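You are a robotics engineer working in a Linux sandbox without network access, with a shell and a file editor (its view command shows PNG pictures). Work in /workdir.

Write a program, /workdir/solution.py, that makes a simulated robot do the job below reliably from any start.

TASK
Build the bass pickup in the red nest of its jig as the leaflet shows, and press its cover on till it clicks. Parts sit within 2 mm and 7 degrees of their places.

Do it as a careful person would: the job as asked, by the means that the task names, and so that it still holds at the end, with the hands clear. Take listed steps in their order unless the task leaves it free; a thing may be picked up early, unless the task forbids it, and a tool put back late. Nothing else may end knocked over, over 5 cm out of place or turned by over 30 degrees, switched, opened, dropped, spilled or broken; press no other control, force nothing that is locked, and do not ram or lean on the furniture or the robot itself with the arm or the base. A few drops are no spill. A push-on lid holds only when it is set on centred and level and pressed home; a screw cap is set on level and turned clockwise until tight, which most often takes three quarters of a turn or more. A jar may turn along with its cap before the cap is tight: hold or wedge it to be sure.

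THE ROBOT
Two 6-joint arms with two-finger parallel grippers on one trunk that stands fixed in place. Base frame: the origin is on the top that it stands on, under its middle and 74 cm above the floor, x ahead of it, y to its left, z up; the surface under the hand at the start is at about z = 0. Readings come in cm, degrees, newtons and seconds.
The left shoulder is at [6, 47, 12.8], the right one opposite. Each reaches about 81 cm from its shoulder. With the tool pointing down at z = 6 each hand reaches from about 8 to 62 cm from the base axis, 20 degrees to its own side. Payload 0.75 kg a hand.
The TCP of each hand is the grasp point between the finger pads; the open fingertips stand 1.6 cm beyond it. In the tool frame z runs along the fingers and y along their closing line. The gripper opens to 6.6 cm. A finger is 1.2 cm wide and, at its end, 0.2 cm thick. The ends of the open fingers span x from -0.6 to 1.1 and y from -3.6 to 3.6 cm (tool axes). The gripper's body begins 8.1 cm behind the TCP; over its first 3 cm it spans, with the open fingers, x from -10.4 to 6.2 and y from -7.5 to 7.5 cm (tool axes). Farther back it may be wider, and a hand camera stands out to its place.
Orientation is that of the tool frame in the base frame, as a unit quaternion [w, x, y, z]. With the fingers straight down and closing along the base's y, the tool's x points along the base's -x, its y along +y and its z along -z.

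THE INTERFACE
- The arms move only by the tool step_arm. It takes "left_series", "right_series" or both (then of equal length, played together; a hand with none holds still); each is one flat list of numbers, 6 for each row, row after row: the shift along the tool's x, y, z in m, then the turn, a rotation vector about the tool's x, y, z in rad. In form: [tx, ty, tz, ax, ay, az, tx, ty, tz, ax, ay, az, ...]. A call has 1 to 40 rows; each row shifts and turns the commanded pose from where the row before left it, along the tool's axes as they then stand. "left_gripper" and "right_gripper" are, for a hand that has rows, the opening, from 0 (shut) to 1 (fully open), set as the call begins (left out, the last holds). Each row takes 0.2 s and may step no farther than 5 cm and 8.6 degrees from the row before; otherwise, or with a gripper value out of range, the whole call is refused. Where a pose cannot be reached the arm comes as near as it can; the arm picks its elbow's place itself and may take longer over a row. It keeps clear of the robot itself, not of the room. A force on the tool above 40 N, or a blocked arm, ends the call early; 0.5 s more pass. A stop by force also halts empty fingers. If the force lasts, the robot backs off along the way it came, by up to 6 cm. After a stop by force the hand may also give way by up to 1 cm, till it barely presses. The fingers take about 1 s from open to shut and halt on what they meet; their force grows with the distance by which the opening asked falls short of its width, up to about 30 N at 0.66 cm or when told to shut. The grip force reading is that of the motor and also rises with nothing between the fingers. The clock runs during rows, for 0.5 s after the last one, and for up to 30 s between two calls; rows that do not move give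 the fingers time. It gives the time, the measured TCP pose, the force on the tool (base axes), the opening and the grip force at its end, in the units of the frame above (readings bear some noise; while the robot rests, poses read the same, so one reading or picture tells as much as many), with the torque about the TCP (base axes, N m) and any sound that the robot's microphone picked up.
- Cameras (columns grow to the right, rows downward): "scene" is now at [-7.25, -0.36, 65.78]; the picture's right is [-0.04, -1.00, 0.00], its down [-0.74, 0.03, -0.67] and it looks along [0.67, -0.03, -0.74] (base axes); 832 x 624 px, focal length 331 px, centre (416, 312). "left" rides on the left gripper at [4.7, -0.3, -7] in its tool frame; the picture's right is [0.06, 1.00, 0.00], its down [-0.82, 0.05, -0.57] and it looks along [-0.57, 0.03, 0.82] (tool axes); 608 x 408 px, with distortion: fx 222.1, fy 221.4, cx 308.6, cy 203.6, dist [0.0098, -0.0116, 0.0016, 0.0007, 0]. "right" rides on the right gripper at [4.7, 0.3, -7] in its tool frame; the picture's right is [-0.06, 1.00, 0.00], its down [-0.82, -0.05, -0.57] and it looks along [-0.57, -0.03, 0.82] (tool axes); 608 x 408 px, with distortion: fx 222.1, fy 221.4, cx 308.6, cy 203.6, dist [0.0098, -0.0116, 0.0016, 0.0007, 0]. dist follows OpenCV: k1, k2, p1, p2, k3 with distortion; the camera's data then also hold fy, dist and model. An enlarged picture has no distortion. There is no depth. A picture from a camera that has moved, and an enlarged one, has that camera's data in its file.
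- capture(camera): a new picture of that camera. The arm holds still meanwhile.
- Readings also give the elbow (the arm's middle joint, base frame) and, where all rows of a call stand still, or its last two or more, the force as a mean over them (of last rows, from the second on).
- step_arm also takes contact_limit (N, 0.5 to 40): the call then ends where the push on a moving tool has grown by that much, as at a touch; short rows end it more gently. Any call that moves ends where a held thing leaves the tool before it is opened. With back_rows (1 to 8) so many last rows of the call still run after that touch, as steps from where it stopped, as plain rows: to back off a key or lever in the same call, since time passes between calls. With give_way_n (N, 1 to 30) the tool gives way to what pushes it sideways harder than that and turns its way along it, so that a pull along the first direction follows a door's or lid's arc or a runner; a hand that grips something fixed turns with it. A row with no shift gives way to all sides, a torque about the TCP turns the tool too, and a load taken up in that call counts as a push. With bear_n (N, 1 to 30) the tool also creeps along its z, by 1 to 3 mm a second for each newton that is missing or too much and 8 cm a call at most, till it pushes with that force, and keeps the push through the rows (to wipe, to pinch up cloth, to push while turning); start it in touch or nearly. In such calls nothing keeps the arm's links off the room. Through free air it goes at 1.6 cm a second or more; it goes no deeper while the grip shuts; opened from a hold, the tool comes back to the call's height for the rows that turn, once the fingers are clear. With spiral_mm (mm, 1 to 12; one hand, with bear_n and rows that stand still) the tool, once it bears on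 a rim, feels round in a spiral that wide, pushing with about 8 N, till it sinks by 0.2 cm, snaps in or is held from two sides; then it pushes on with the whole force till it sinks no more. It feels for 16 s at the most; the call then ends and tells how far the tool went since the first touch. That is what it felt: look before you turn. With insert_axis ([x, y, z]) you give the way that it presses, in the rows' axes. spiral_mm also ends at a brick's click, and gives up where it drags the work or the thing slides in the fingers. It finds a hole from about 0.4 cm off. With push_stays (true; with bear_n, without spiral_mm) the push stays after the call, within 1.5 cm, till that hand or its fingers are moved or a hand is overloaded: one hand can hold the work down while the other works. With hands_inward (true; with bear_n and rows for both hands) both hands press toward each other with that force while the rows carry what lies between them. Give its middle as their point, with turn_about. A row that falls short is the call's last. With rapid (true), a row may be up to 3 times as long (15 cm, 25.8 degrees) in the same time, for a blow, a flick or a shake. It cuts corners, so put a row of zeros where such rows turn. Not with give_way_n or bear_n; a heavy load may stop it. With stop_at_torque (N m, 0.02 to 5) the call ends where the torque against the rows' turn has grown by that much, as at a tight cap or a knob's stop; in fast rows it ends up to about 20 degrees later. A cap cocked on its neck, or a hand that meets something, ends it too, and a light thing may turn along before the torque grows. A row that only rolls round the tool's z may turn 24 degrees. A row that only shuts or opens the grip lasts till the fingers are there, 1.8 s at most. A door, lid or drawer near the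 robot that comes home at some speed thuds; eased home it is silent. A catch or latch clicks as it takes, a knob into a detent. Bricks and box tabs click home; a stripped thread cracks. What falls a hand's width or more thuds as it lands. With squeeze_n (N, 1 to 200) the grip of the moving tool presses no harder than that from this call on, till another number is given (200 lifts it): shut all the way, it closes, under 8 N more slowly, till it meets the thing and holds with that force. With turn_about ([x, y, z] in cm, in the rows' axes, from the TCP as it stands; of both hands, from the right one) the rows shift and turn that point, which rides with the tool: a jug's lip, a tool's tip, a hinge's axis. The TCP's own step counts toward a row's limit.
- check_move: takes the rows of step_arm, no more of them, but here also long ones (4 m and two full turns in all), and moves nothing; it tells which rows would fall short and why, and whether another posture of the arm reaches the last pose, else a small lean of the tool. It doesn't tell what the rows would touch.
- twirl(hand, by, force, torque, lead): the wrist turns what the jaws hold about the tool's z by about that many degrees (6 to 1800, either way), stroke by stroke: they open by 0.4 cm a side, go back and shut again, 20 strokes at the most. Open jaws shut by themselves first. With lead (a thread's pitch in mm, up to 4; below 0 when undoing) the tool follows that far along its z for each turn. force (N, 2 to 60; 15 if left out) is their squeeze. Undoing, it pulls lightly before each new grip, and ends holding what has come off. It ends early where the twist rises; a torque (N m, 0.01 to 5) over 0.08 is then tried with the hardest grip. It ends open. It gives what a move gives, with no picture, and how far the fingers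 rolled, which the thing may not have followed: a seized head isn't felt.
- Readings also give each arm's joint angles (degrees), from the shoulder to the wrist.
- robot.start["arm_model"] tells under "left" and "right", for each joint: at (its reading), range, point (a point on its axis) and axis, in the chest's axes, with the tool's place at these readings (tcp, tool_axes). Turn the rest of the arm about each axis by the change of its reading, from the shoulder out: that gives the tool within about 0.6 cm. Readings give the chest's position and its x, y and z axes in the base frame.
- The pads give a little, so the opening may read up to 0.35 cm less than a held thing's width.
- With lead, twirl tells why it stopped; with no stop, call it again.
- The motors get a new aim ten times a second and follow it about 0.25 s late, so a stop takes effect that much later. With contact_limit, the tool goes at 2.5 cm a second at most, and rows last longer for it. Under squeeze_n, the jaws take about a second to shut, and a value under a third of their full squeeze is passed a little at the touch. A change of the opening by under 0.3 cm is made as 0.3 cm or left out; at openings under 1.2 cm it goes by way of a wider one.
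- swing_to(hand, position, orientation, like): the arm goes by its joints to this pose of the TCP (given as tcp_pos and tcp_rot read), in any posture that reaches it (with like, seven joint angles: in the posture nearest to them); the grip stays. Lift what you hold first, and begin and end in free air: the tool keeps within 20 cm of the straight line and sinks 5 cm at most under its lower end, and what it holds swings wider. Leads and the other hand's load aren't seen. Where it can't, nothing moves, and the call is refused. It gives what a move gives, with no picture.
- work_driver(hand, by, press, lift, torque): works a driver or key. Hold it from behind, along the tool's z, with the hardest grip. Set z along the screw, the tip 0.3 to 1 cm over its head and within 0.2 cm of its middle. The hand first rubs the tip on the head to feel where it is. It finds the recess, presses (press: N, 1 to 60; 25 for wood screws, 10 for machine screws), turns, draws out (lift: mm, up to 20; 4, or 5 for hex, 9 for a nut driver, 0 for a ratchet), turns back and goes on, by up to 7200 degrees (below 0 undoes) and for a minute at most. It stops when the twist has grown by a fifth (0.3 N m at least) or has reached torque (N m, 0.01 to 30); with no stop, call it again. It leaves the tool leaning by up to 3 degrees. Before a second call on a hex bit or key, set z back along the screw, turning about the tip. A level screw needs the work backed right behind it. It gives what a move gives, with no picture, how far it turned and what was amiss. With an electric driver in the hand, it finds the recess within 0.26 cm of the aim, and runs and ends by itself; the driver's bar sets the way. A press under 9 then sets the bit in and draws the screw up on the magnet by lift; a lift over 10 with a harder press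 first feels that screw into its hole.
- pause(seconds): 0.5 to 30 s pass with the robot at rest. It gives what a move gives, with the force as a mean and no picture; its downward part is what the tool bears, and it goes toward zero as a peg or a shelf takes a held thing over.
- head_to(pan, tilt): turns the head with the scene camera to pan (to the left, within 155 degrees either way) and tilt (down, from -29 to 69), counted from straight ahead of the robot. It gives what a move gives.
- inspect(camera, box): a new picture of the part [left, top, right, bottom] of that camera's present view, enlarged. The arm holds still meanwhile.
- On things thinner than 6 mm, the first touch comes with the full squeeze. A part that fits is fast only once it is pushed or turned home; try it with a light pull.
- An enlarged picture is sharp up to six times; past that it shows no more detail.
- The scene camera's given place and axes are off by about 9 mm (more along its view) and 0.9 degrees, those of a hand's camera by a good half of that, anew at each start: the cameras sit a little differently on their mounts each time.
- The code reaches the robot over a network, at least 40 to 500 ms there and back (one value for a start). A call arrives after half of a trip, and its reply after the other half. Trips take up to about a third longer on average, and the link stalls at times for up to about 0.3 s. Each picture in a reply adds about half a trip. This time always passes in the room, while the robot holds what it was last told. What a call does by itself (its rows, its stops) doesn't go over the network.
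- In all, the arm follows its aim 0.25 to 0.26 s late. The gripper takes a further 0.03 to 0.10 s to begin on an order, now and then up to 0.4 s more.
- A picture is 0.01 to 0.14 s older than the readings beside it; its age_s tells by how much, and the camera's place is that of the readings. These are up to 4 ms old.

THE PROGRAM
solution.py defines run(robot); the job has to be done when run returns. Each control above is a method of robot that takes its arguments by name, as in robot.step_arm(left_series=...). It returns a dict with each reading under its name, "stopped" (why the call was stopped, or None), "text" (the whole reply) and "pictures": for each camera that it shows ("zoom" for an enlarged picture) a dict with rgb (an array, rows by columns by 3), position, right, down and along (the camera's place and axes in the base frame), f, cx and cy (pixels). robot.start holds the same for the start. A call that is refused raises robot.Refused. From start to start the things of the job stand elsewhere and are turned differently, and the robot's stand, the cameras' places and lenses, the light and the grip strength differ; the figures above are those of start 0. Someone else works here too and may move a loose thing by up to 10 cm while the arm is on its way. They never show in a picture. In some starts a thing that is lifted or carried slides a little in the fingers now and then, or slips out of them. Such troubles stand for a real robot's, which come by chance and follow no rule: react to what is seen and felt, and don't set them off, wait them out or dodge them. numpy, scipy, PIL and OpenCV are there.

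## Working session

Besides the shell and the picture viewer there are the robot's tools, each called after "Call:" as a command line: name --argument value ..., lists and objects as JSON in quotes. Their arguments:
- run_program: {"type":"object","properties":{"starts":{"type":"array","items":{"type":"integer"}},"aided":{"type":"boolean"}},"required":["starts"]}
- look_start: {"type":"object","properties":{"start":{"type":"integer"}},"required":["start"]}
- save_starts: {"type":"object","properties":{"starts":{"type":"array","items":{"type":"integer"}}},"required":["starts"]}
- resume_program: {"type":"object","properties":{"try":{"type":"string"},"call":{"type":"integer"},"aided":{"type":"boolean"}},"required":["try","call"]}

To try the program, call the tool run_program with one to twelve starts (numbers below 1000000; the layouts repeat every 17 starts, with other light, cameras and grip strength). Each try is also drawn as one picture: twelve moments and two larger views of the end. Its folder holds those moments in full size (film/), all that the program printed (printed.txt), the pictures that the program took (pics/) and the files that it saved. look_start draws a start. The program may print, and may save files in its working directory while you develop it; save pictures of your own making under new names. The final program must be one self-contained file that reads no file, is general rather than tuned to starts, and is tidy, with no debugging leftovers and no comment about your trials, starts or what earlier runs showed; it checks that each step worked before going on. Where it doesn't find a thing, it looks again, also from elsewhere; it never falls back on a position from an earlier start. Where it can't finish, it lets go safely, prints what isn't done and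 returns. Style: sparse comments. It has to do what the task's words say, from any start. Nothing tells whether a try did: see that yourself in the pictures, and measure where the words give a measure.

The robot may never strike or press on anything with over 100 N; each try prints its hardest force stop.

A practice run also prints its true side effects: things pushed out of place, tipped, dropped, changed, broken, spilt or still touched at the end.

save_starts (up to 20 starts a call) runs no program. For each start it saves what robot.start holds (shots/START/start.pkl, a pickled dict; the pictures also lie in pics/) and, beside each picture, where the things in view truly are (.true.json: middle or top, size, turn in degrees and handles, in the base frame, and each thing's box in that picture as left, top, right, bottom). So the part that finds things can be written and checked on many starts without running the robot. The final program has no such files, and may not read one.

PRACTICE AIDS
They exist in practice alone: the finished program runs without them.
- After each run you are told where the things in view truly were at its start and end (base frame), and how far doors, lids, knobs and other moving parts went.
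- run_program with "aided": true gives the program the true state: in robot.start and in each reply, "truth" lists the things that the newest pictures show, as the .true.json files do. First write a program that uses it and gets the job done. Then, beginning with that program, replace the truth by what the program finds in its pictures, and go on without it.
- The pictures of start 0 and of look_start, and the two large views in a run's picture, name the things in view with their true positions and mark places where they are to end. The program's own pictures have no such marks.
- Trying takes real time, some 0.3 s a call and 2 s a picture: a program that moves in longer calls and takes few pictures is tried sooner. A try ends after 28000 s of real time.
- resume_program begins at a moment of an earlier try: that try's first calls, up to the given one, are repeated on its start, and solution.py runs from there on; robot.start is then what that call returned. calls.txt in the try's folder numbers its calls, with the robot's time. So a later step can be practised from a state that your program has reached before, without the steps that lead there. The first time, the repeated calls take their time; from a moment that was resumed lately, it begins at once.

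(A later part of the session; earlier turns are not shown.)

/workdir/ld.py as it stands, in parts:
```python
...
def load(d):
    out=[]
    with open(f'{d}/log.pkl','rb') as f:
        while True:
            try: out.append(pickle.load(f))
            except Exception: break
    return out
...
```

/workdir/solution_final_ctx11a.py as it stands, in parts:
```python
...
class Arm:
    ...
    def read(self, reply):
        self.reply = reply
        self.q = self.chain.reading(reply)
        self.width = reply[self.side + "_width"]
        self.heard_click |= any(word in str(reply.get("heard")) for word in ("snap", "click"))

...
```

Call:
run_program --starts '[1000,1001,1002,1003,1004,1005]' --aided false

```text
start 1000: the program ran to its end; ended at 1048 s after 521 calls; force stops 0; side effects: none; picture: runs/032_start1000/film.png
truly, at the start (base frame, cm): pickup base plate middle [41.5, -1.2, 1.4], turned -71.0 degrees; bar magnet middle [26.7, 6.3, 0.5], turned -109.0 degrees; maple spacer middle [29.5, -29.4, 0.5], turned 41.0 degrees; wound coil middle [40.0, 14.0, 0.6], turned -165.0 degrees; maple spacer middle [43.0, -14.5, 0.5], turned -48.0 degrees; wound coil middle [33.6, 30.5, 0.6], turned -99.0 degrees; pole piece middle [29.0, 24.1, 1.1], turned 88.0 degrees; pole piece middle [29.1, -5.7, 1.1], turned 167.0 degrees; pole piece middle [10.6, -20.5, 1.1], turned -150.0 degrees; pole piece middle [12.5, -8.0, 1.1], turned 154.0 degrees; pole piece middle [16.4, 0.1, 1.1], turned 36.0 degrees; pole piece middle [23.8, 13.3, 1.1], turned 16.0 degrees; pole piece middle [20.0, 7.3, 1.1], turned -3.0 degrees; pole piece middle [33.1, -10.2, 1.1], turned -140.0 degrees; pickup cover middle [53.0, -22.5, 1.2], turned 164.0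 degrees; leaflet middle [58.8, 5.1, 13.3], turned -86.0 degrees
truly, at the end (base frame, cm): pickup base plate middle [33.9, 3.0, 2.4], turned -90.0 degrees; bar magnet middle [34.0, 3.0, 2.1], turned -90.0 degrees; maple spacer middle [35.9, 3.0, 2.2], turned -90.0 degrees; wound coil middle [32.8, 3.1, 3.2], turned 90.0 degrees; maple spacer middle [32.0, 3.0, 2.1], turned -90.0 degrees; wound coil middle [35.1, 3.1, 3.2], turned 90.0 degrees; pole piece middle [35.1, 2.1, 3.1], turned 173.0 degrees; pole piece middle [32.7, 0.2, 3.0], turned 9.0 degrees; pole piece middle [32.7, 2.1, 3.0], turned 90.0 degrees; pole piece middle [35.2, 5.9, 3.1], turned -12.0 degrees; pole piece middle [35.1, 4.0, 3.1], turned -72.0 degrees; pole piece middle [35.2, 0.2, 3.1], turned 91.0 degrees; pole piece middle [32.8, 5.9, 3.0], turned 131.0 degrees; pickup cover middle [33.9, 3.0, 2.9], turned -90.0 degrees; transverse bar middle [30.4, -45.7, 0.8], turned 0.0 degrees; flat brace middle [27.9, -41.0, 1.1], turned 0.0 degrees
The pickup is built, and its cover has clicked home.

start 1001: the program ran to its end; ended at 1017 s after 515 calls; force stops 0; side effects: none; picture: runs/032_start1001/film.png
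truly, at the start (base frame, cm): pickup base plate middle [19.3, 6.9, 1.0], turned -13.0 degrees; bar magnet middle [44.4, -1.7, 0.5], turned -91.0 degrees; maple spacer middle [43.1, -16.3, 0.5], turned -44.0 degrees; wound coil middle [42.7, 25.0, 0.6], turned -136.0 degrees; maple spacer middle [38.3, -33.5, 0.5], turned 95.0 degrees; wound coil middle [33.0, 34.2, 0.6], turned -141.0 degrees; pole piece middle [32.6, -18.1, 1.1], turned -171.0 degrees; pole piece middle [33.2, 13.5, 1.1], turned 95.0 degrees; pole piece middle [29.4, 16.8, 1.1], turned 0.0 degrees; pole piece middle [30.4, -26.8, 1.1], turned -144.0 degrees; pole piece middle [21.7, -30.9, 1.1], turned -163.0 degrees; pole piece middle [37.1, -10.6, 1.1], turned 76.0 degrees; pole piece middle [38.2, 10.2, 1.9], turned 12.0 degrees; pole piece middle [14.7, -14.7, 1.1], turned -103.0 degrees; pickup cover middle [14.4, -25.2, 1.2], turned -127.0 degrees; leaflet middle [60.1, 8.1, 13.3], turned -89.0 degrees
truly, at the end (base frame, cm): pickup base plate middle [33.9, 3.0, 2.4], turned -90.0 degrees; bar magnet middle [33.9, 3.0, 2.1], turned -90.0 degrees; maple spacer middle [31.9, 3.0, 2.1], turned 90.0 degrees; wound coil middle [32.7, 3.0, 3.2], turned 90.0 degrees; wound coil middle [35.2, 3.0, 3.2], turned -90.0 degrees; pole piece middle [32.7, 5.8, 3.0], turned 119.0 degrees; pole piece middle [35.1, 0.2, 3.1], turned -162.0 degrees; pole piece middle [35.1, 2.1, 3.1], turned 90.0 degrees; pole piece middle [32.7, 4.0, 3.0], turned -170.0 degrees; pole piece middle [32.7, 0.2, 3.0], turned -56.0 degrees; pole piece middle [35.1, 4.0, 3.1], turned -38.0 degrees; pole piece middle [35.1, 5.8, 3.1], turned -108.0 degrees; pickup cover middle [33.9, 3.0, 2.9], turned 89.0 degrees; transverse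 bar middle [30.4, -45.7, 0.8], turned 0.0 degrees; flat brace middle [27.9, -41.0, 1.1], turned 0.0 degrees; lower cross brace middle [34.9, -50.0, 0.8], turned 0.0 degrees
The pickup is built, and its cover has clicked home.

start 1002: the program ran to its end; ended at 1141 s after 559 calls; force stops 0; side effects: none; picture: runs/032_start1002/film.png
truly, at the start (base frame, cm): pickup base plate middle [23.9, 20.3, 1.0], turned -159.0 degrees; bar magnet middle [28.1, 29.6, 0.5], turned 162.0 degrees; maple spacer middle [33.7, 24.7, 0.5], turned 81.0 degrees; wound coil middle [14.9, 7.2, 0.6], turned 59.0 degrees; maple spacer middle [34.2, -19.6, 0.5], turned -60.0 degrees; wound coil middle [47.2, 35.8, 0.6], turned -117.0 degrees; pole piece middle [43.6, 10.3, 1.1], turned -156.0 degrees; pole piece middle [34.6, -6.4, 1.1], turned 30.0 degrees; pole piece middle [41.6, 19.8, 1.1], turned -166.0 degrees; pole piece middle [26.0, 2.4, 1.1], turned 167.0 degrees; pole piece middle [48.5, 23.5, 1.1], turned 40.0 degrees; pole piece middle [42.9, -15.1, 1.1], turned -85.0 degrees; pole piece middle [34.9, 5.8, 1.9], turned -24.0 degrees; pole piece middle [21.3, 8.9, 1.1], turned 93.0 degrees; pickup cover middle [45.9, 1.2, 1.2], turned -98.0 degrees; long finger brace middle [24.4, -26.5, 0.6], turned 0.0 degrees
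truly, at the end (base frame, cm): pickup base plate middle [33.9, 13.0, 2.4], turned 90.0 degrees; bar magnet middle [33.9, 13.0, 2.2], turned 90.0 degrees; maple spacer middle [32.0, 12.9, 2.1], turned 90.0 degrees; wound coil middle [35.1, 12.9, 3.2], turned 90.0 degrees; wound coil middle [32.8, 12.9, 3.2], turned 90.0 degrees; pole piece middle [35.2, 12.0, 3.1], turned 141.0 degrees; pole piece middle [32.8, 13.9, 3.0], turned 143.0 degrees; pole piece middle [35.1, 10.1, 3.1], turned 121.0 degrees; pole piece middle [32.8, 12.0, 3.1], turned 132.0 degrees; pole piece middle [32.8, 15.8, 3.0], turned 167.0 degrees; pole piece middle [35.1, 15.8, 3.0], turned 39.0 degrees; pole piece middle [35.1, 13.9, 3.1], turned 27.0 degrees; pickup cover middle [33.9, 13.0, 2.9], turned 90.0 degrees; lower cross brace middle [34.9, -40.0, 0.8], turned 0.0 degrees; transverse bar middle [30.4, -35.7, 0.8], turned 0.0 degrees; flat brace middle [27.9, -31.0, 1.1], turned 0.0 degrees
The pickup is built, and its cover has clicked home.

start 1003: the program ran to its end; ended at 1100 s after 557 calls; force stops 0; side effects: none; picture: runs/032_start1003/film.png
truly, at the start (base frame, cm): pickup base plate middle [20.1, 5.5, 1.0], turned -66.0 degrees; bar magnet middle [35.1, -3.9, 0.5], turned -31.0 degrees; maple spacer middle [45.7, 18.6, 0.5], turned 144.0 degrees; wound coil middle [18.3, 22.3, 0.6], turned -168.0 degrees; maple spacer middle [16.4, -20.3, 0.5], turned 75.0 degrees; wound coil middle [34.4, 35.3, 0.6], turned -112.0 degrees; pole piece middle [47.1, 5.2, 1.1], turned -54.0 degrees; pole piece middle [20.9, -21.3, 1.1], turned 67.0 degrees; pole piece middle [38.4, -10.4, 1.1], turned -39.0 degrees; pole piece middle [29.1, -15.7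, 1.1], turned -160.0 degrees; pole piece middle [35.7, 25.6, 1.1], turned -94.0 degrees; pole piece middle [62.0, -4.6, 1.1], turned 9.0 degrees; pole piece middle [44.6, 12.5, 1.1], turned -43.0 degrees; pole piece middle [19.8, 14.4, 1.1], turned 159.0 degrees; pickup cover middle [45.4, -4.8, 1.2], turned -103.0 degrees; end block middle [41.9, -26.0, 3.3], turned -10.0 degrees
truly, at the end (base frame, cm): pickup base plate middle [33.9, 13.1, 2.3], turned -90.0 degrees; bar magnet middle [33.9, 13.1, 2.1], turned 90.0 degrees; maple spacer middle [31.9, 13.0, 2.1], turned 90.0 degrees; wound coil middle [35.1, 13.0, 3.1], turned 90.0 degrees; wound coil middle [32.7, 13.0, 3.1], turned -90.0 degrees; pole piece middle [35.1, 15.8, 3.0], turned 36.0 degrees; pole piece middle [32.7, 14.0, 3.0], turned -65.0 degrees; pole piece middle [32.7, 12.1, 3.0], turned -113.0 degrees; pole piece middle [32.7, 10.2, 3.0], turned -31.0 degrees; pole piece middle [35.1, 10.2, 3.0], turned -141.0 degrees; pole piece middle [32.7, 15.9, 3.0], turned -62.0 degrees; pole piece middle [35.1, 14.0, 3.0], turned -89.0 degrees; pole piece middle [35.1, 12.1, 3.0], turned 43.0 degrees; pickup cover middle [33.9, 13.1, 2.8], turned -90.0 degrees; lower cross brace middle [34.9, -40.0, 0.8], turned 0.0 degrees; transverse bar middle [30.4, -35.7, 0.8], turned 0.0 degrees
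The pickup is built, and its cover has clicked home.

start 1004: the program ran to its end; ended at 1047 s after 516 calls; force stops 0; side effects: none; picture: runs/032_start1004/film.png
truly, at the start (base frame, cm): pickup base plate middle [39.4, 7.3, 1.8], turned 140.0 degrees; bar magnet middle [37.4, 12.6, 0.5], turned 142.0 degrees; maple spacer middle [36.6, -26.0, 0.5], turned -18.0 degrees; wound coil middle [8.4, 0.7, 0.6], turned -80.0 degrees; maple spacer middle [14.4, -9.5, 0.5], turned -34.0 degrees; wound coil middle [34.0, 25.8, 0.6], turned 65.0 degrees; pole piece middle [22.4, 4.2, 1.1], turned -27.0 degrees; pole piece middle [23.5, -10.5, 1.1], turned 57.0 degrees; pole piece middle [16.2, -15.6, 1.1], turned -89.0 degrees; pole piece middle [15.2, -0.4, 1.1], turned 10.0 degrees; pole piece middle [45.3, -3.4, 1.1], turned 73.0 degrees; pole piece middle [29.6, -34.5, 1.1], turned 98.0 degrees; pole piece middle [48.0, -21.6, 1.1], turned -85.0 degrees; pole piece middle [30.2, -13.0, 1.1], turned -99.0 degrees; pickup cover middle [45.7, -14.2, 1.2], turned -90.0 degrees; leaflet middle [60.8, 0.4, 13.3], turned -92.0 degrees
truly, at the end (base frame, cm): pickup base plate middle [33.9, -2.0, 2.3], turned 90.0 degrees; bar magnet middle [33.8, -2.1, 2.1], turned -90.0 degrees; wound coil middle [32.6, -2.1, 3.1], turned -90.0 degrees; wound coil middle [35.0, -2.1, 3.1], turned -90.0 degrees; pole piece middle [35.0, 0.8, 3.0], turned 113.0 degrees; pole piece middle [32.6, -4.9, 3.0], turned 37.0 degrees; pole piece middle [35.0, -1.1, 3.0], turned -136.0 degrees; pole piece middle [32.6, -1.2, 3.0], turned -172.0 degrees; pole piece middle [35.0, -4.9, 3.0], turned 52.0 degrees; pole piece middle [35.0, -3.0, 3.0], turned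 119.0 degrees; pole piece middle [32.7, 0.8, 3.0], turned 85.0 degrees; pickup cover middle [33.9, -2.0, 2.8], turned -90.0 degrees; flat brace middle [27.9, -46.0, 1.1], turned 0.0 degrees; transverse bar middle [30.4, -50.7, 0.8], turned 0.0 degrees; long finger brace middle [24.4, -41.5, 0.6], turned 0.0 degrees; lower cross brace middle [34.9, -55.0, 0.8], turned 0.0 degrees
The pickup is built, and its cover has clicked home.

start 1005: the program ran to its end; ended at 1133 s after 559 calls; force stops 0; side effects: none; picture: runs/032_start1005/film.png
truly, at the start (base frame, cm): pickup base plate middle [20.3, 20.8, 1.4], turned -108.0 degrees; bar magnet middle [23.2, 9.9, 0.5], turned 123.0 degrees; maple spacer middle [21.8, 0.1, 0.5], turned -72.0 degrees; wound coil middle [44.6, 4.1, 0.6], turned 128.0 degrees; maple spacer middle [22.6, -14.0, 0.5], turned 88.0 degrees; wound coil middle [33.3, 23.5, 0.6], turned 159.0 degrees; pole piece middle [37.3, -9.4, 1.1], turned 175.0 degrees; pole piece middle [36.3, 13.4, 1.1], turned -15.0 degrees; pole piece middle [29.5, -29.2, 1.1], turned 117.0 degrees; pole piece middle [31.1, -7.7, 1.1], turned 170.0 degrees; pole piece middle [14.4, -7.0, 1.1], turned -171.0 degrees; pole piece middle [37.6, 3.7, 1.9], turned 65.0 degrees; pole piece middle [19.5, -9.8, 1.1], turned -169.0 degrees; pole piece middle [17.1, -21.5, 1.1], turned -153.0 degrees; pickup cover middle [41.5, -16.9, 1.2], turned -58.0 degrees; end block middle [41.9, -36.0, 3.3], turned -10.0 degrees
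truly, at the end (base frame, cm): pickup base plate middle [33.9, 3.0, 2.4], turned -90.0 degrees; bar magnet middle [33.9, 3.0, 2.1], turned 90.0 degrees; maple spacer middle [31.9, 3.0, 2.1], turned -90.0 degrees; wound coil middle [32.7, 3.0, 3.2], turned 90.0 degrees; maple spacer middle [35.9, 3.0, 2.2], turned -90.0 degrees; wound coil middle [35.1, 3.0, 3.2], turned 90.0 degrees; pole piece middle [32.7, 2.0, 3.0], turned 130.0 degrees; pole piece middle [35.2, 2.0, 3.1], turned 170.0 degrees; pole piece middle [32.7, 3.9, 3.0], turned 28.0 degrees; pole piece middle [32.7, 5.8, 3.0], turned 170.0 degrees; pole piece middle [35.2, 3.9, 3.1], turned -62.0 degrees; pole piece middle [35.1, 0.1, 3.1], turned -36.0 degrees; pole piece middle [35.1, 5.9, 3.1], turned -165.0 degrees; pole piece middle [32.7, 0.1, 3.0], turned 51.0 degrees; pickup cover middle [33.9, 3.0, 2.9], turned -90.0 degrees; transverse bar middle [30.4, -45.7, 0.8], turned 0.0 degrees
The pickup is built, and its cover has clicked home.
```

View /workdir/runs/032_start1004/film.png

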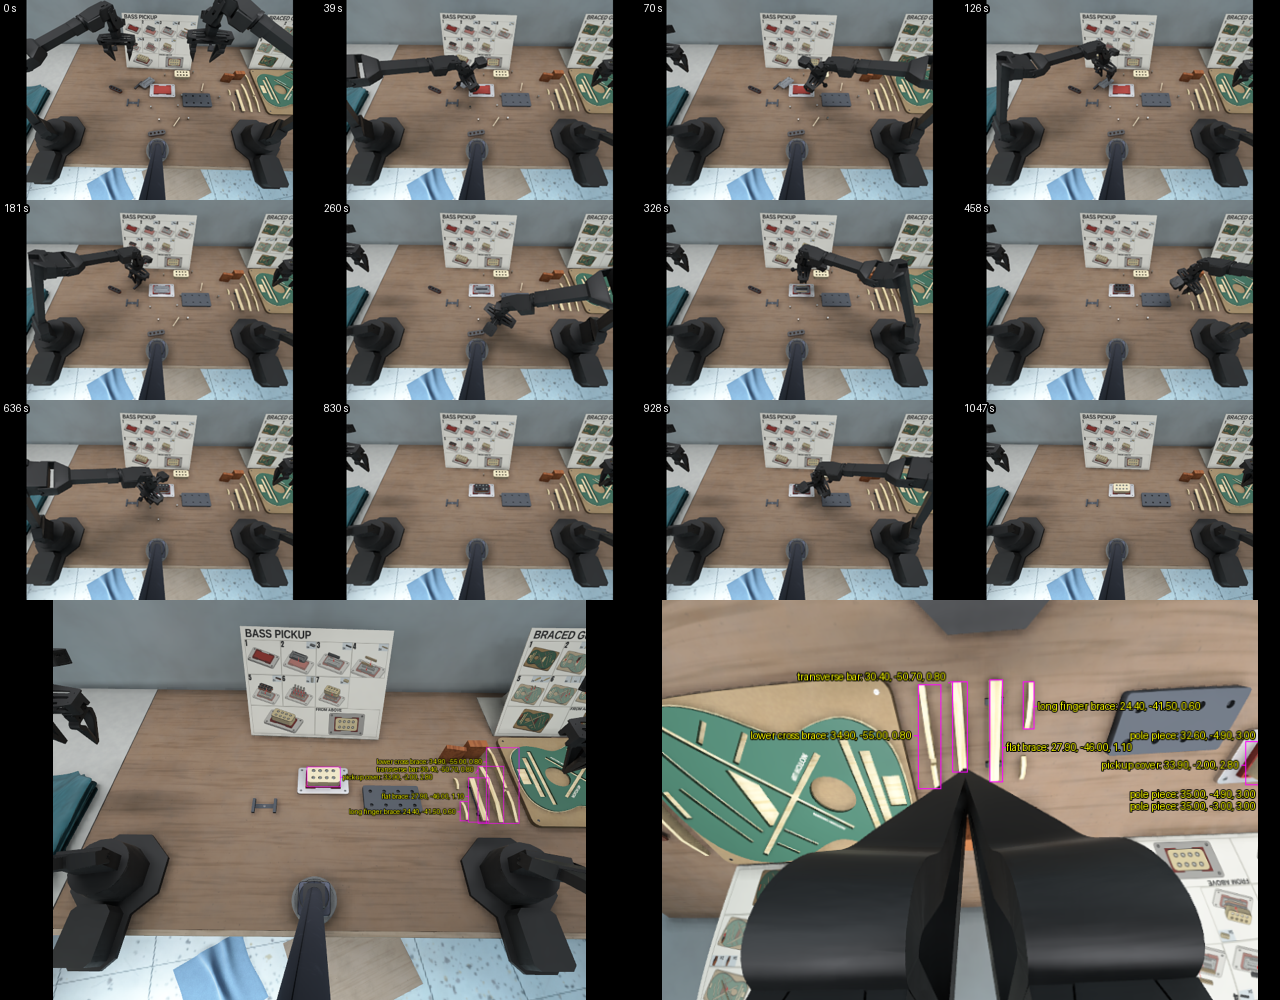

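```bash
cd /workdir && ls runs/032_start1004 && ls runs/032_start1004/pics | tail -30 && tail -30 runs/032_start1004/calls.txt | cut -c1-200; du -sh runs; df -h . | tail -1
```

```text
calls.txt
film
film.png
pics
printed.txt
solution.py
462_zoom.json
462_zoom.png
464_zoom.json
464_zoom.png
466_zoom.json
466_zoom.png
481_zoom.json
481_zoom.png
483_zoom.json
483_zoom.png
494_zoom.json
494_zoom.png
496_zoom.json
496_zoom.png
498_zoom.json
498_zoom.png
507_zoom.json
507_zoom.png
509_zoom.json
509_zoom.png
525_zoom.json
525_zoom.png
527_zoom.json
527_zoom.png
529_zoom.json
529_zoom.png
540_zoom.json
540_zoom.png
542_zoom.json
542_zoom.png
487 993.9 s step_arm
488 994.0 s inspect
489 996.1 s step_arm
490 996.2 s inspect
491 998.3 s step_arm
492 999.7 s step_arm
493 1001.3 s step_arm
494 1002.9 s step_arm
495 1004.6 s step_arm
496 1006.2 s step_arm
497 1007.8 s step_arm
498 1009.5 s step_arm
499 1011.2 s step_arm
500 1012.9 s step_arm
501 1014.8 s step_arm
502 1017.0 s step_arm
503 1019.4 s step_arm
504 1021.9 s step_arm
505 1023.5 s step_arm
506 1025.1 s step_arm
507 1026.7 s step_arm
508 1028.3 s step_arm
509 1030.0 s step_arm
510 1031.6 s step_arm
511 1033.4 s step_arm
512 1035.1 s step_arm
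513 1037.5 s step_arm
514 1038.8 s step_arm
515 1040.8 s step_arm
516 1047.2 s step_arm
6.8G	runs
/dev/vda        252G  9.0G   73G  12% /
```

```bash
cd /workdir && cat runs/032_start1004/pics/542_zoom.json; echo; cat > sides.py <<'E'
# montage of the side views (checks) of final-build runs: after spacers, and the last one
import sys,glob,json,numpy as np,cv2
def sides(d):
    out=[]
    for f in sorted(glob.glob(d+'/pics/*_zoom.json'),key=lambda f:int(f.split('/')[-1].split('_')[0])):
        j=json.load(open(f)); out.append((f,j))
    return out
if __name__=='__main__':
    for f,j in sides(sys.argv[1])[-40:]:
        print(f[-14:],np.round(j['position'],1),np.round(j['along'],2),round(j['f']))
E
python3 sides.py runs/032_start1004
```

```text
{"position": [33.68, -6.17, 13.85], "right": [-0.9995, 0.0284, -0.0106], "down": [0.0176, 0.8296, 0.5581], "along": [0.0247, 0.5577, -0.8297], "f": 301.8, "cx": 316.9, "cy": 268.8, "age_s": 0.028}
/331_zoom.json [34.   2.2 15.3] [ 0.17 -0.43 -0.89] 376
/333_zoom.json [34.1  2.  14.3] [ 0.16 -0.43 -0.89] 349
/348_zoom.json [23.5 -1.6 15. ] [ 0.59 -0.02 -0.81] 577
/352_zoom.json [18.8  6.6 13.9] [ 0.46 -0.39 -0.8 ] 794
/354_zoom.json [18.7  6.6 10.9] [ 0.47 -0.4  -0.79] 794
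/362_zoom.json [35.2 -4.1 14.3] [-0.    0.57 -0.82] 386
/364_zoom.json [35.1 -4.4 13.7] [ 0.    0.56 -0.83] 382
/374_zoom.json [23.1 -3.  14.6] [ 0.61  0.03 -0.79] 574
/377_zoom.json [ 25.  -14.6  14.3] [-0.19  0.54 -0.82] 794
/379_zoom.json [ 25.1 -14.5  11.3] [-0.2   0.53 -0.82] 795
/393_zoom.json [32.4 -9.  14.5] [ 0.02  0.56 -0.83] 450
/395_zoom.json [32.6 -8.9 13.9] [ 0.03  0.57 -0.82] 439
/403_zoom.json [23.3 -1.6 15. ] [ 0.59 -0.02 -0.81] 582
/405_zoom.json [16.7 -4.2 14.1] [-0.19  0.54 -0.82] 794
/407_zoom.json [16.6 -4.2 11.5] [-0.19  0.54 -0.82] 795
/420_zoom.json [32.4 -7.2 14.9] [ 0.03  0.55 -0.83] 415
/422_zoom.json [32.5 -7.1 14. ] [ 0.03  0.56 -0.83] 394
/433_zoom.json [23.7 -1.4 15. ] [ 0.59 -0.02 -0.81] 575
/435_zoom.json [45.4 -0.1 14.4] [-0.02 -0.46 -0.89] 794
/437_zoom.json [45.3 -0.1 12. ] [-0.01 -0.46 -0.89] 795
/457_zoom.json [-8.8  0.  63.9] [ 0.49  0.   -0.87] 1398
/458_zoom.json [-8.8  0.  63.9] [ 0.49  0.   -0.87] 1398
/459_zoom.json [-8.8  0.  63.9] [ 0.49  0.   -0.87] 1398
/460_zoom.json [-8.8  0.  63.9] [ 0.49  0.   -0.87] 1398
/461_zoom.json [-8.8  0.  63.9] [ 0.49  0.   -0.87] 1398
/462_zoom.json [-8.8  0.  63.9] [ 0.49  0.   -0.87] 1398
/464_zoom.json [48.4 -3.4 14.4] [-0.46  0.02 -0.89] 794
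/466_zoom.json [48.5 -3.5 11.6] [-0.45  0.02 -0.9 ] 795
/481_zoom.json [31.3  2.4 15.4] [ 0.17 -0.45 -0.88] 399
/483_zoom.json [31.5  2.3 14.2] [ 0.17 -0.45 -0.88] 371
/494_zoom.json [23.4 -1.4 15.1] [ 0.59 -0.02 -0.81] 583
/496_zoom.json [ 31.2 -15.9  14.8] [-0.15  0.42 -0.89] 794
/498_zoom.json [ 31.3 -15.7  12.1] [-0.15  0.43 -0.89] 795
/507_zoom.json [31.5  3.6 15.4] [ 0.17 -0.43 -0.89] 421
/509_zoom.json [31.5  3.9 14.5] [ 0.17 -0.43 -0.89] 410
/525_zoom.json [23.5 -1.7 14.9] [ 0.59 -0.03 -0.81] 574
/527_zoom.json [ 45.4 -18.4  14.4] [ 0.04  0.56 -0.83] 357
/529_zoom.json [ 45.5 -18.3  11.5] [ 0.03  0.57 -0.82] 354
/540_zoom.json [33.7 -6.  14.5] [ 0.03  0.56 -0.83] 302
/542_zoom.json [33.7 -6.2 13.8] [ 0.02  0.56 -0.83] 302
```

```bash
cd /workdir && cat > sides.py <<'E'
# montage of the side views (checks) of final-build runs: after the spacers, and the last one
import sys,glob,json,numpy as np,cv2
def sides(d):
    out=[]
    for f in sorted(glob.glob(d+'/pics/*_zoom.json'),key=lambda f:int(f.split('/')[-1].split('_')[0])):
        j=json.load(open(f)); p,a=j['position'],j['along']
        if abs(a[1])<0.14 and abs(abs(p[0]-34)-10.6)<1.6 and 14<p[2]<16.5 and 480<j['f']<680 and (p[0]-34)*a[0]<0: out.append(f[:-4]+'png')
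    return out
tiles=[]
for d in sorted(glob.glob('runs/'+sys.argv[1]+'*')):
    S=sides(d); print(d,len(S))
    col=[]
    for f in (S[min(3,len(S)-1)],S[-1]):
        im=cv2.imread(f); h,w=im.shape[:2]; im=cv2.resize(im,(360,int(360*h/w)))[:230]
        im=cv2.copyMakeBorder(im,0,230-len(im),0,0,0); cv2.putText(im,d.split('start')[1]+' '+f.split('/')[-1][:3],(4,16),0,.55,(0,255,255),2); col.append(im)
    tiles.append(np.hstack(col))
if len(tiles)%2: tiles.append(tiles[0]*0)
cv2.imwrite('v/sides.png',np.vstack([np.hstack(tiles[i:i+2]) for i in range(0,len(tiles),2)]))
E
python3 sides.py 032
```

```text
runs/032_start1000 14
runs/032_start1001 10
runs/032_start1002 15
runs/032_start1003 12
runs/032_start1004 14
runs/032_start1005 10
```

View /workdir/v/sides.png

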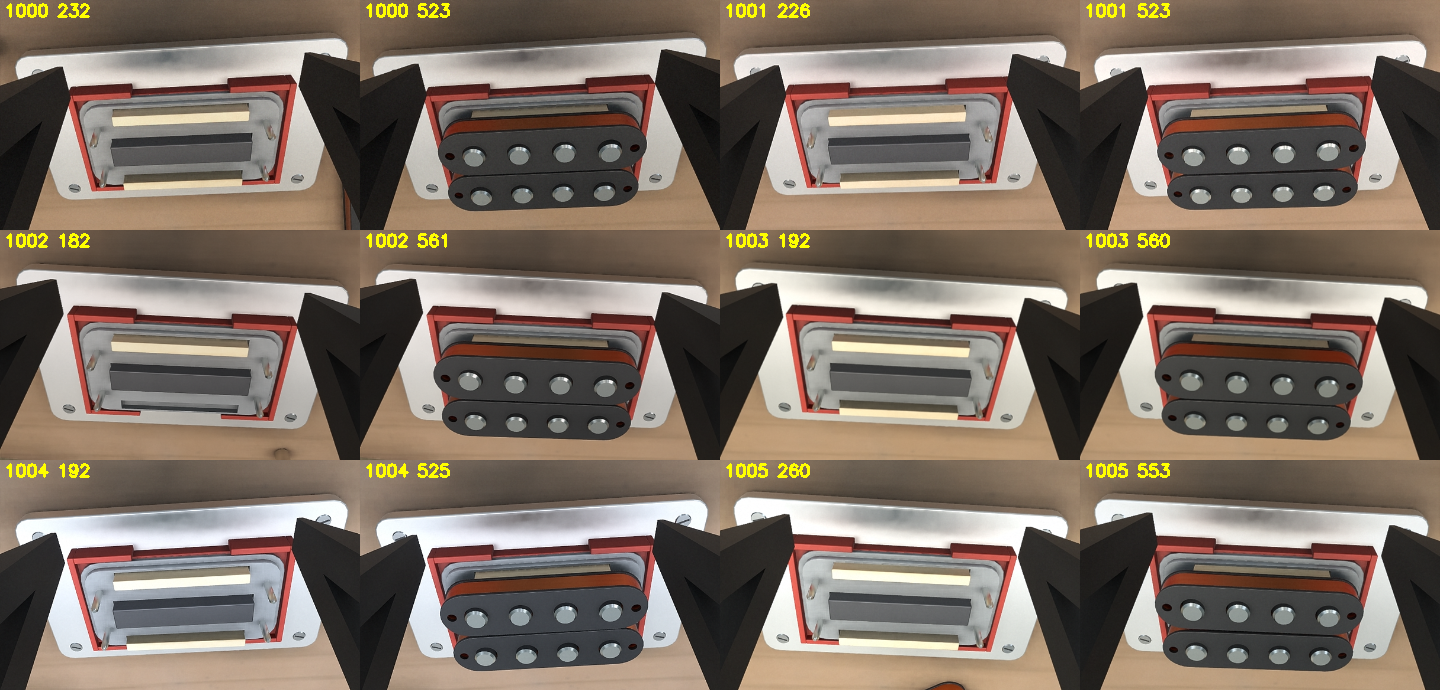

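```bash
cd /workdir && python3 - <<'E'
import re
s=open('sides.py').read()
s=s.replace("    for f in (S[min(3,len(S)-1)],S[-1]):","""    def pale(f):
        im=cv2.imread(f).astype(int); h,w=im.shape[:2]; c=im[int(.35*h):int(.9*h),int(.35*w):int(.65*w)]
        return ((c[...,2]>215)&(c[...,2]-c[...,0]>25)).mean()
    for f in (max(S[:7],key=pale),S[-1]):""")
open('sides.py','w').write(s)
E
python3 sides.py 032_start1002
```

```text
runs/032_start1002 15
```

View /workdir/v/sides.png

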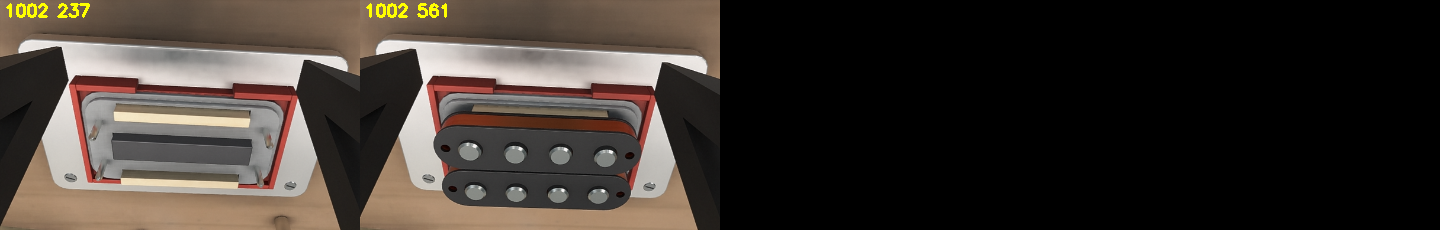

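Call:
run_program --starts '[1006,1007,1008,1009,1010,1011]' --aided false

```text
start 1006: the program ran to its end; ended at 1145 s after 556 calls; force stops 0; side effects: none; picture: runs/033_start1006/film.png
truly, at the start (base frame, cm): pickup base plate middle [9.7, 18.2, 1.0], turned -102.0 degrees; bar magnet middle [26.8, -0.5, 0.5], turned -95.0 degrees; maple spacer middle [21.5, 2.9, 0.5], turned -78.0 degrees; wound coil middle [14.9, 1.6, 0.6], turned 56.0 degrees; maple spacer middle [42.7, -0.9, 0.5], turned 52.0 degrees; wound coil middle [32.8, 23.9, 0.6], turned 55.0 degrees; pole piece middle [40.9, -8.8, 1.1], turned 117.0 degrees; pole piece middle [11.0, -5.5, 1.1], turned -82.0 degrees; pole piece middle [20.5, -7.1, 1.1], turned 138.0 degrees; pole piece middle [34.5, -16.3, 1.1], turned -126.0 degrees; pole piece middle [45.7, -8.9, 1.1], turned 147.0 degrees; pole piece middle [17.6, -24.2, 1.1], turned 8.0 degrees; pole piece middle [37.3, -15.5, 1.1], turned -34.0 degrees; pole piece middle [37.0, -25.0, 1.1], turned -157.0 degrees; pickup cover middle [46.6, -18.2, 1.2], turned -86.0 degrees; end block middle [41.9, -36.0, 3.3], turned -10.0 degrees
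truly, at the end (base frame, cm): pickup base plate middle [33.9, 3.1, 2.3], turned -90.0 degrees; bar magnet middle [33.9, 3.0, 2.1], turned -90.0 degrees; maple spacer middle [31.9, 3.0, 2.1], turned -90.0 degrees; wound coil middle [35.1, 3.0, 3.1], turned 90.0 degrees; maple spacer middle [35.9, 3.0, 2.1], turned 90.0 degrees; wound coil middle [32.7, 3.0, 3.1], turned 90.0 degrees; pole piece middle [35.1, 5.9, 3.0], turned -131.0 degrees; pole piece middle [35.1, 2.1, 3.0], turned 35.0 degrees; pole piece middle [35.1, 0.2, 3.0], turned 132.0 degrees; pole piece middle [32.8, 2.1, 3.0], turned 167.0 degrees; pole piece middle [32.7, 5.9, 3.0], turned -117.0 degrees; pole piece middle [32.7, 4.0, 3.0], turned 167.0 degrees; pole piece middle [35.1, 4.0, 3.0], turned 79.0 degrees; pole piece middle [32.8, 0.2, 3.0], turned -176.0 degrees; pickup cover middle [33.9, 3.1, 2.8], turned -90.0 degrees; transverse bar middle [30.4, -45.7, 0.8], turned 0.0 degrees
The pickup is built, and its cover has clicked home.

start 1007: the program ran to its end; ended at 1185 s after 605 calls; force stops 0; side effects: none; picture: runs/033_start1007/film.png
truly, at the start (base frame, cm): pickup base plate middle [23.5, 19.0, 1.0], turned -1.0 degrees; bar magnet middle [14.2, 16.5, 0.5], turned -84.0 degrees; maple spacer middle [36.3, -16.6, 0.5], turned 82.0 degrees; wound coil middle [41.6, 14.4, 0.6], turned -66.0 degrees; maple spacer middle [38.0, 23.4, 0.5], turned 23.0 degrees; wound coil middle [36.7, 44.8, 0.6], turned -31.0 degrees; pole piece middle [47.9, -9.5, 1.1], turned 43.0 degrees; pole piece middle [28.6, 37.0, 1.1], turned 11.0 degrees; pole piece middle [21.3, 0.2, 1.1], turned -127.0 degrees; pole piece middle [18.2, -12.6, 1.1], turned 77.0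 degrees; pole piece middle [26.4, -19.9, 1.1], turned -119.0 degrees; pole piece middle [42.4, -20.2, 1.1], turned -140.0 degrees; pole piece middle [31.6, 7.2, 1.9], turned 170.0 degrees; pole piece middle [38.1, -3.1, 1.1], turned -130.0 degrees; pickup cover middle [18.7, 5.5, 1.2], turned -180.0 degrees; leaflet middle [58.9, 21.1, 13.3], turned -92.0 degrees
truly, at the end (base frame, cm): pickup base plate middle [33.9, 13.0, 2.3], turned -90.0 degrees; maple spacer middle [35.9, 13.0, 2.1], turned -90.0 degrees; wound coil middle [32.7, 13.0, 3.1], turned -89.0 degrees; maple spacer middle [31.9, 12.9, 2.1], turned -90.0 degrees; wound coil middle [35.1, 12.9, 3.1], turned -89.0 degrees; pole piece middle [32.8, 12.0, 3.0], turned 159.0 degrees; pole piece middle [35.1, 10.1, 3.0], turned 14.0 degrees; pole piece middle [32.8, 10.1, 3.0], turned 150.0 degrees; pole piece middle [32.7, 15.8, 3.0], turned 109.0 degrees; pole piece middle [32.8, 13.9, 3.0], turned -14.0 degrees; pole piece middle [35.1, 13.9, 3.0], turned 167.0 degrees; pole piece middle [35.1, 15.8, 3.0], turned -11.0 degrees; pickup cover middle [33.9, 13.0, 2.8], turned 90.0 degrees; lower cross brace middle [34.9, -40.0, 0.8], turned 0.0 degrees; transverse bar middle [30.4, -35.7, 0.8], turned 0.0 degrees; flat brace middle [27.9, -31.0, 1.1], turned 0.0 degrees
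The pickup is built, and its cover has clicked home.

start 1008: the program ran to its end; ended at 1033 s after 506 calls; force stops 0; side effects: none; picture: runs/033_start1008/film.png
truly, at the start (base frame, cm): pickup base plate middle [19.0, 29.8, 1.0], turned -34.0 degrees; bar magnet middle [19.5, 13.7, 0.5], turned -146.0 degrees; maple spacer middle [28.0, -30.4, 0.5], turned -87.0 degrees; wound coil middle [35.3, 20.0, 0.6], turned 174.0 degrees; maple spacer middle [16.5, -13.6, 0.5], turned -5.0 degrees; wound coil middle [32.1, 27.7, 0.6], turned -45.0 degrees; pole piece middle [14.4, 1.3, 1.1], turned -140.0 degrees; pole piece middle [45.7, -6.0, 1.1], turned 175.0 degrees; pole piece middle [22.1, -6.5, 1.1], turned -116.0 degrees; pole piece middle [26.1, 2.2, 1.1], turned -125.0 degrees; pole piece middle [43.0, 8.2, 1.1], turned 28.0 degrees; pole piece middle [18.0, -7.2, 1.1], turned 47.0 degrees; pole piece middle [41.7, 14.2, 1.1], turned 40.0 degrees; pole piece middle [28.0, 6.5, 0.5], turned 90.0 degrees; pickup cover middle [14.7, -28.5, 1.2], turned 51.0 degrees; leaflet middle [61.5, 1.0, 13.3], turned -87.0 degrees
truly, at the end (base frame, cm): pickup base plate middle [33.9, 3.0, 2.4], turned -90.0 degrees; bar magnet middle [33.9, 3.1, 2.1], turned -90.0 degrees; wound coil middle [32.7, 3.0, 3.2], turned 90.0 degrees; wound coil middle [35.1, 3.0, 3.2], turned -90.0 degrees; pole piece middle [35.1, 5.8, 3.0], turned 172.0 degrees; pole piece middle [32.7, 3.9, 3.1], turned -93.0 degrees; pole piece middle [32.7, 0.1, 3.1], turned -120.0 degrees; pole piece middle [35.1, 4.0, 3.0], turned -169.0 degrees; pole piece middle [35.1, 2.1, 3.0], turned 141.0 degrees; pole piece middle [35.1, 0.2, 3.0], turned -161.0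 degrees; pole piece middle [32.7, 5.9, 3.1], turned 64.0 degrees; pickup cover middle [33.9, 3.0, 2.9], turned -91.0 degrees; transverse bar middle [30.4, -45.7, 0.8], turned 0.0 degrees; flat brace middle [27.9, -41.0, 1.1], turned 0.0 degrees; lower cross brace middle [34.9, -50.0, 0.8], turned 0.0 degrees; long finger brace middle [24.4, -36.5, 0.6], turned 0.0 degrees
The pickup is built, and its cover has clicked home.

start 1009: the program ran to its end; ended at 1485 s after 663 calls; force stops 0; side effects: none; picture: runs/033_start1009/film.png
truly, at the start (base frame, cm): pickup base plate middle [15.8, 21.8, 1.0], turned 170.0 degrees; bar magnet middle [18.3, 10.3, 0.5], turned 96.0 degrees; maple spacer middle [41.8, 10.8, 0.5], turned -99.0 degrees; wound coil middle [11.2, -2.2, 0.6], turned 170.0 degrees; maple spacer middle [50.2, -26.8, 0.5], turned 46.0 degrees; wound coil middle [39.9, -5.1, 0.6], turned 71.0 degrees; pole piece middle [35.0, 13.8, 1.1], turned 179.0 degrees; pole piece middle [21.5, 9.7, 1.1], turned -19.0 degrees; pole piece middle [23.4, 6.9, 1.1], turned 33.0 degrees; pole piece middle [48.2, 0.7, 1.1], turned -98.0 degrees; pole piece middle [36.3, 16.7, 1.1], turned -98.0 degrees; pole piece middle [28.0, -32.6, 1.1], turned 35.0 degrees; pole piece middle [40.1, -14.9, 1.1], turned 112.0 degrees; pole piece middle [33.9, -11.2, 1.1], turned 106.0 degrees; pickup cover middle [14.8, -19.5, 1.2], turned -41.0 degrees; leaflet middle [61.1, 10.7, 13.3], turned -93.0 degrees
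truly, at the end (base frame, cm): maple spacer middle [31.9, 3.1, 2.1], turned -90.0 degrees; wound coil middle [35.1, 3.0, 3.1], turned 90.0 degrees; maple spacer middle [35.9, 3.0, 2.1], turned -90.0 degrees; wound coil middle [32.6, 3.0, 3.1], turned 90.0 degrees; pole piece middle [35.1, 2.1, 3.0], turned -87.0 degrees; pole piece middle [35.1, 0.2, 3.0], turned -126.0 degrees; pole piece middle [32.7, 5.9, 3.0], turned 90.0 degrees; pole piece middle [35.1, 4.0, 3.0], turned -57.0 degrees; pole piece middle [32.7, 0.2, 3.0], turned -80.0 degrees; pole piece middle [32.6, 2.1, 3.0], turned -116.0 degrees; pole piece middle [35.1, 5.8, 3.0], turned -142.0 degrees; pickup cover middle [33.9, 3.1, 2.8], turned -90.0 degrees; transverse bar middle [30.4, -45.7, 0.8], turned 0.0 degrees; flat brace middle [27.9, -41.0, 1.1], turned 0.0 degrees; lower cross brace middle [34.9, -50.0, 0.8], turned 0.0 degrees; long finger brace middle [24.4, -36.5, 0.6], turned 0.0 degrees
The pickup is built, and its cover has clicked home.

start 1010: the program ran to its end; ended at 1147 s after 496 calls; force stops 0; side effects: none; picture: runs/033_start1010/film.png
truly, at the start (base frame, cm): pickup base plate middle [16.7, 21.9, 1.0], turned -167.0 degrees; bar magnet middle [32.5, 30.6, 0.5], turned 152.0 degrees; maple spacer middle [22.9, 8.4, 0.5], turned 44.0 degrees; wound coil middle [42.8, 22.4, 0.6], turned -41.0 degrees; maple spacer middle [17.2, -11.1, 0.5], turned 134.0 degrees; wound coil middle [39.8, 33.0, 0.6], turned -78.0 degrees; pole piece middle [43.4, -20.0, 1.1], turned -22.0 degrees; pole piece middle [17.4, -2.8, 1.1], turned 72.0 degrees; pole piece middle [15.8, 9.0, 1.1], turned -19.0 degrees; pole piece middle [47.0, 11.3, 1.1],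 turned -51.0 degrees; pole piece middle [21.4, 15.5, 1.1], turned -37.0 degrees; pole piece middle [35.3, -19.4, 1.1], turned 136.0 degrees; pole piece middle [35.5, -3.7, 1.1], turned -103.0 degrees; pole piece middle [49.2, -13.1, 1.1], turned -28.0 degrees; pickup cover middle [44.2, -2.0, 1.2], turned -91.0 degrees; end block middle [41.9, -26.0, 3.3], turned -10.0 degrees
truly, at the end (base frame, cm): pickup base plate middle [33.9, 13.0, 2.4], turned 90.0 degrees; bar magnet middle [34.0, 13.0, 2.2], turned 90.0 degrees; maple spacer middle [32.0, 12.9, 2.1], turned 90.0 degrees; wound coil middle [35.1, 12.9, 3.2], turned -89.0 degrees; wound coil middle [32.7, 13.0, 3.2], turned -90.0 degrees; pole piece middle [32.8, 15.8, 3.0], turned -112.0 degrees; pole piece middle [35.2, 13.9, 3.1], turned 27.0 degrees; pole piece middle [35.2, 12.0, 3.1], turned -64.0 degrees; pole piece middle [35.1, 15.8, 3.0], turned 37.0 degrees; pole piece middle [35.2, 10.1, 3.1], turned 28.0 degrees; pole piece middle [32.8, 13.9, 3.0], turned -162.0 degrees; pole piece middle [32.7, 10.1, 3.1], turned 125.0 degrees; pole piece middle [32.8, 12.0, 3.1], turned 89.0 degrees; pickup cover middle [33.9, 13.0, 2.9], turned 91.0 degrees; lower cross brace middle [34.9, -40.0, 0.8], turned 0.0 degrees; transverse bar middle [30.4, -35.7, 0.8], turned 0.0 degrees
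The pickup is built, and its cover has clicked home.

start 1011: the program ran to its end; ended at 1022 s after 510 calls; force stops 0; side effects: none; picture: runs/033_start1011/film.png
truly, at the start (base frame, cm): pickup base plate middle [18.1, 19.8, 1.0], turned 172.0 degrees; bar magnet middle [19.1, 42.2, 0.5], turned 69.0 degrees; maple spacer middle [43.4, 30.0, 0.5], turned -73.0 degrees; wound coil middle [15.8, 2.8, 0.6], turned 75.0 degrees; maple spacer middle [39.4, 20.3, 0.5], turned -18.0 degrees; wound coil middle [33.7, 41.4, 0.6], turned -147.0 degrees; pole piece middle [34.0, 23.2, 1.1], turned -59.0 degrees; pole piece middle [37.5, -15.4, 1.1], turned 22.0 degrees; pole piece middle [33.0, -3.4, 1.1], turned -153.0 degrees; pole piece middle [56.5, -14.1, 1.1], turned -7.0 degrees; pole piece middle [19.1, 10.8, 1.1], turned 135.0 degrees; pole piece middle [44.5, -4.7, 1.1], turned 20.0 degrees; pole piece middle [26.2, 10.2, 1.1], turned -113.0 degrees; pole piece middle [40.4, 4.0, 1.1], turned -112.0 degrees; pickup cover middle [13.6, -10.0, 1.2], turned 135.0 degrees; end block middle [41.9, -26.0, 3.3], turned -10.0 degrees
truly, at the end (base frame, cm): pickup base plate middle [33.9, 13.0, 2.4], turned 90.0 degrees; bar magnet middle [33.9, 13.0, 2.1], turned -90.0 degrees; maple spacer middle [31.9, 13.0, 2.1], turned -90.0 degrees; wound coil middle [35.1, 13.0, 3.2], turned 90.0 degrees; maple spacer middle [35.9, 13.0, 2.1], turned -90.0 degrees; wound coil middle [32.7, 13.0, 3.2], turned 90.0 degrees; pole piece middle [35.1, 10.1, 3.1], turned -165.0 degrees; pole piece middle [32.7, 13.9, 3.0], turned 118.0 degrees; pole piece middle [32.7, 10.2, 3.1], turned 49.0 degrees; pole piece middle [32.8, 15.8, 3.0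], turned 38.0 degrees; pole piece middle [35.1, 12.1, 3.1], turned 38.0 degrees; pole piece middle [32.7, 12.1, 3.1], turned -65.0 degrees; pole piece middle [35.1, 14.0, 3.0], turned 160.0 degrees; pole piece middle [35.1, 15.9, 3.0], turned -16.0 degrees; pickup cover middle [33.9, 13.0, 2.9], turned -90.0 degrees; lower cross brace middle [34.9, -40.0, 0.8], turned 0.0 degrees
The pickup is built, and its cover has clicked home.
```

```bash
cd /workdir && cmp solution.py runs/033_start1011/solution.py && cmp solution.py runs/032_start1000/solution.py && echo same && python3 sides.py 033 && for d in runs/03[23]_*; do echo $d overviews $(grep -c head_to $d/calls.txt) $(cat $d/printed.txt | head -3); done
```

```text
same
runs/033_start1006 14
runs/033_start1007 12
runs/033_start1008 14
runs/033_start1009 15
runs/033_start1010 12
runs/033_start1011 13
runs/032_start1000 overviews 2 The pickup is built, and its cover has clicked home.
runs/032_start1001 overviews 1 The pickup is built, and its cover has clicked home.
runs/032_start1002 overviews 1 The pickup is built, and its cover has clicked home.
runs/032_start1003 overviews 1 The pickup is built, and its cover has clicked home.
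runs/032_start1004 overviews 2 The pickup is built, and its cover has clicked home.
runs/032_start1005 overviews 2 The pickup is built, and its cover has clicked home.
runs/033_start1006 overviews 2 The pickup is built, and its cover has clicked home.
runs/033_start1007 overviews 1 The pickup is built, and its cover has clicked home.
runs/033_start1008 overviews 1 The pickup is built, and its cover has clicked home.
runs/033_start1009 overviews 5 The pickup is built, and its cover has clicked home.
runs/033_start1010 overviews 1 The pickup is built, and its cover has clicked home.
runs/033_start1011 overviews 1 The pickup is built, and its cover has clicked home.
```

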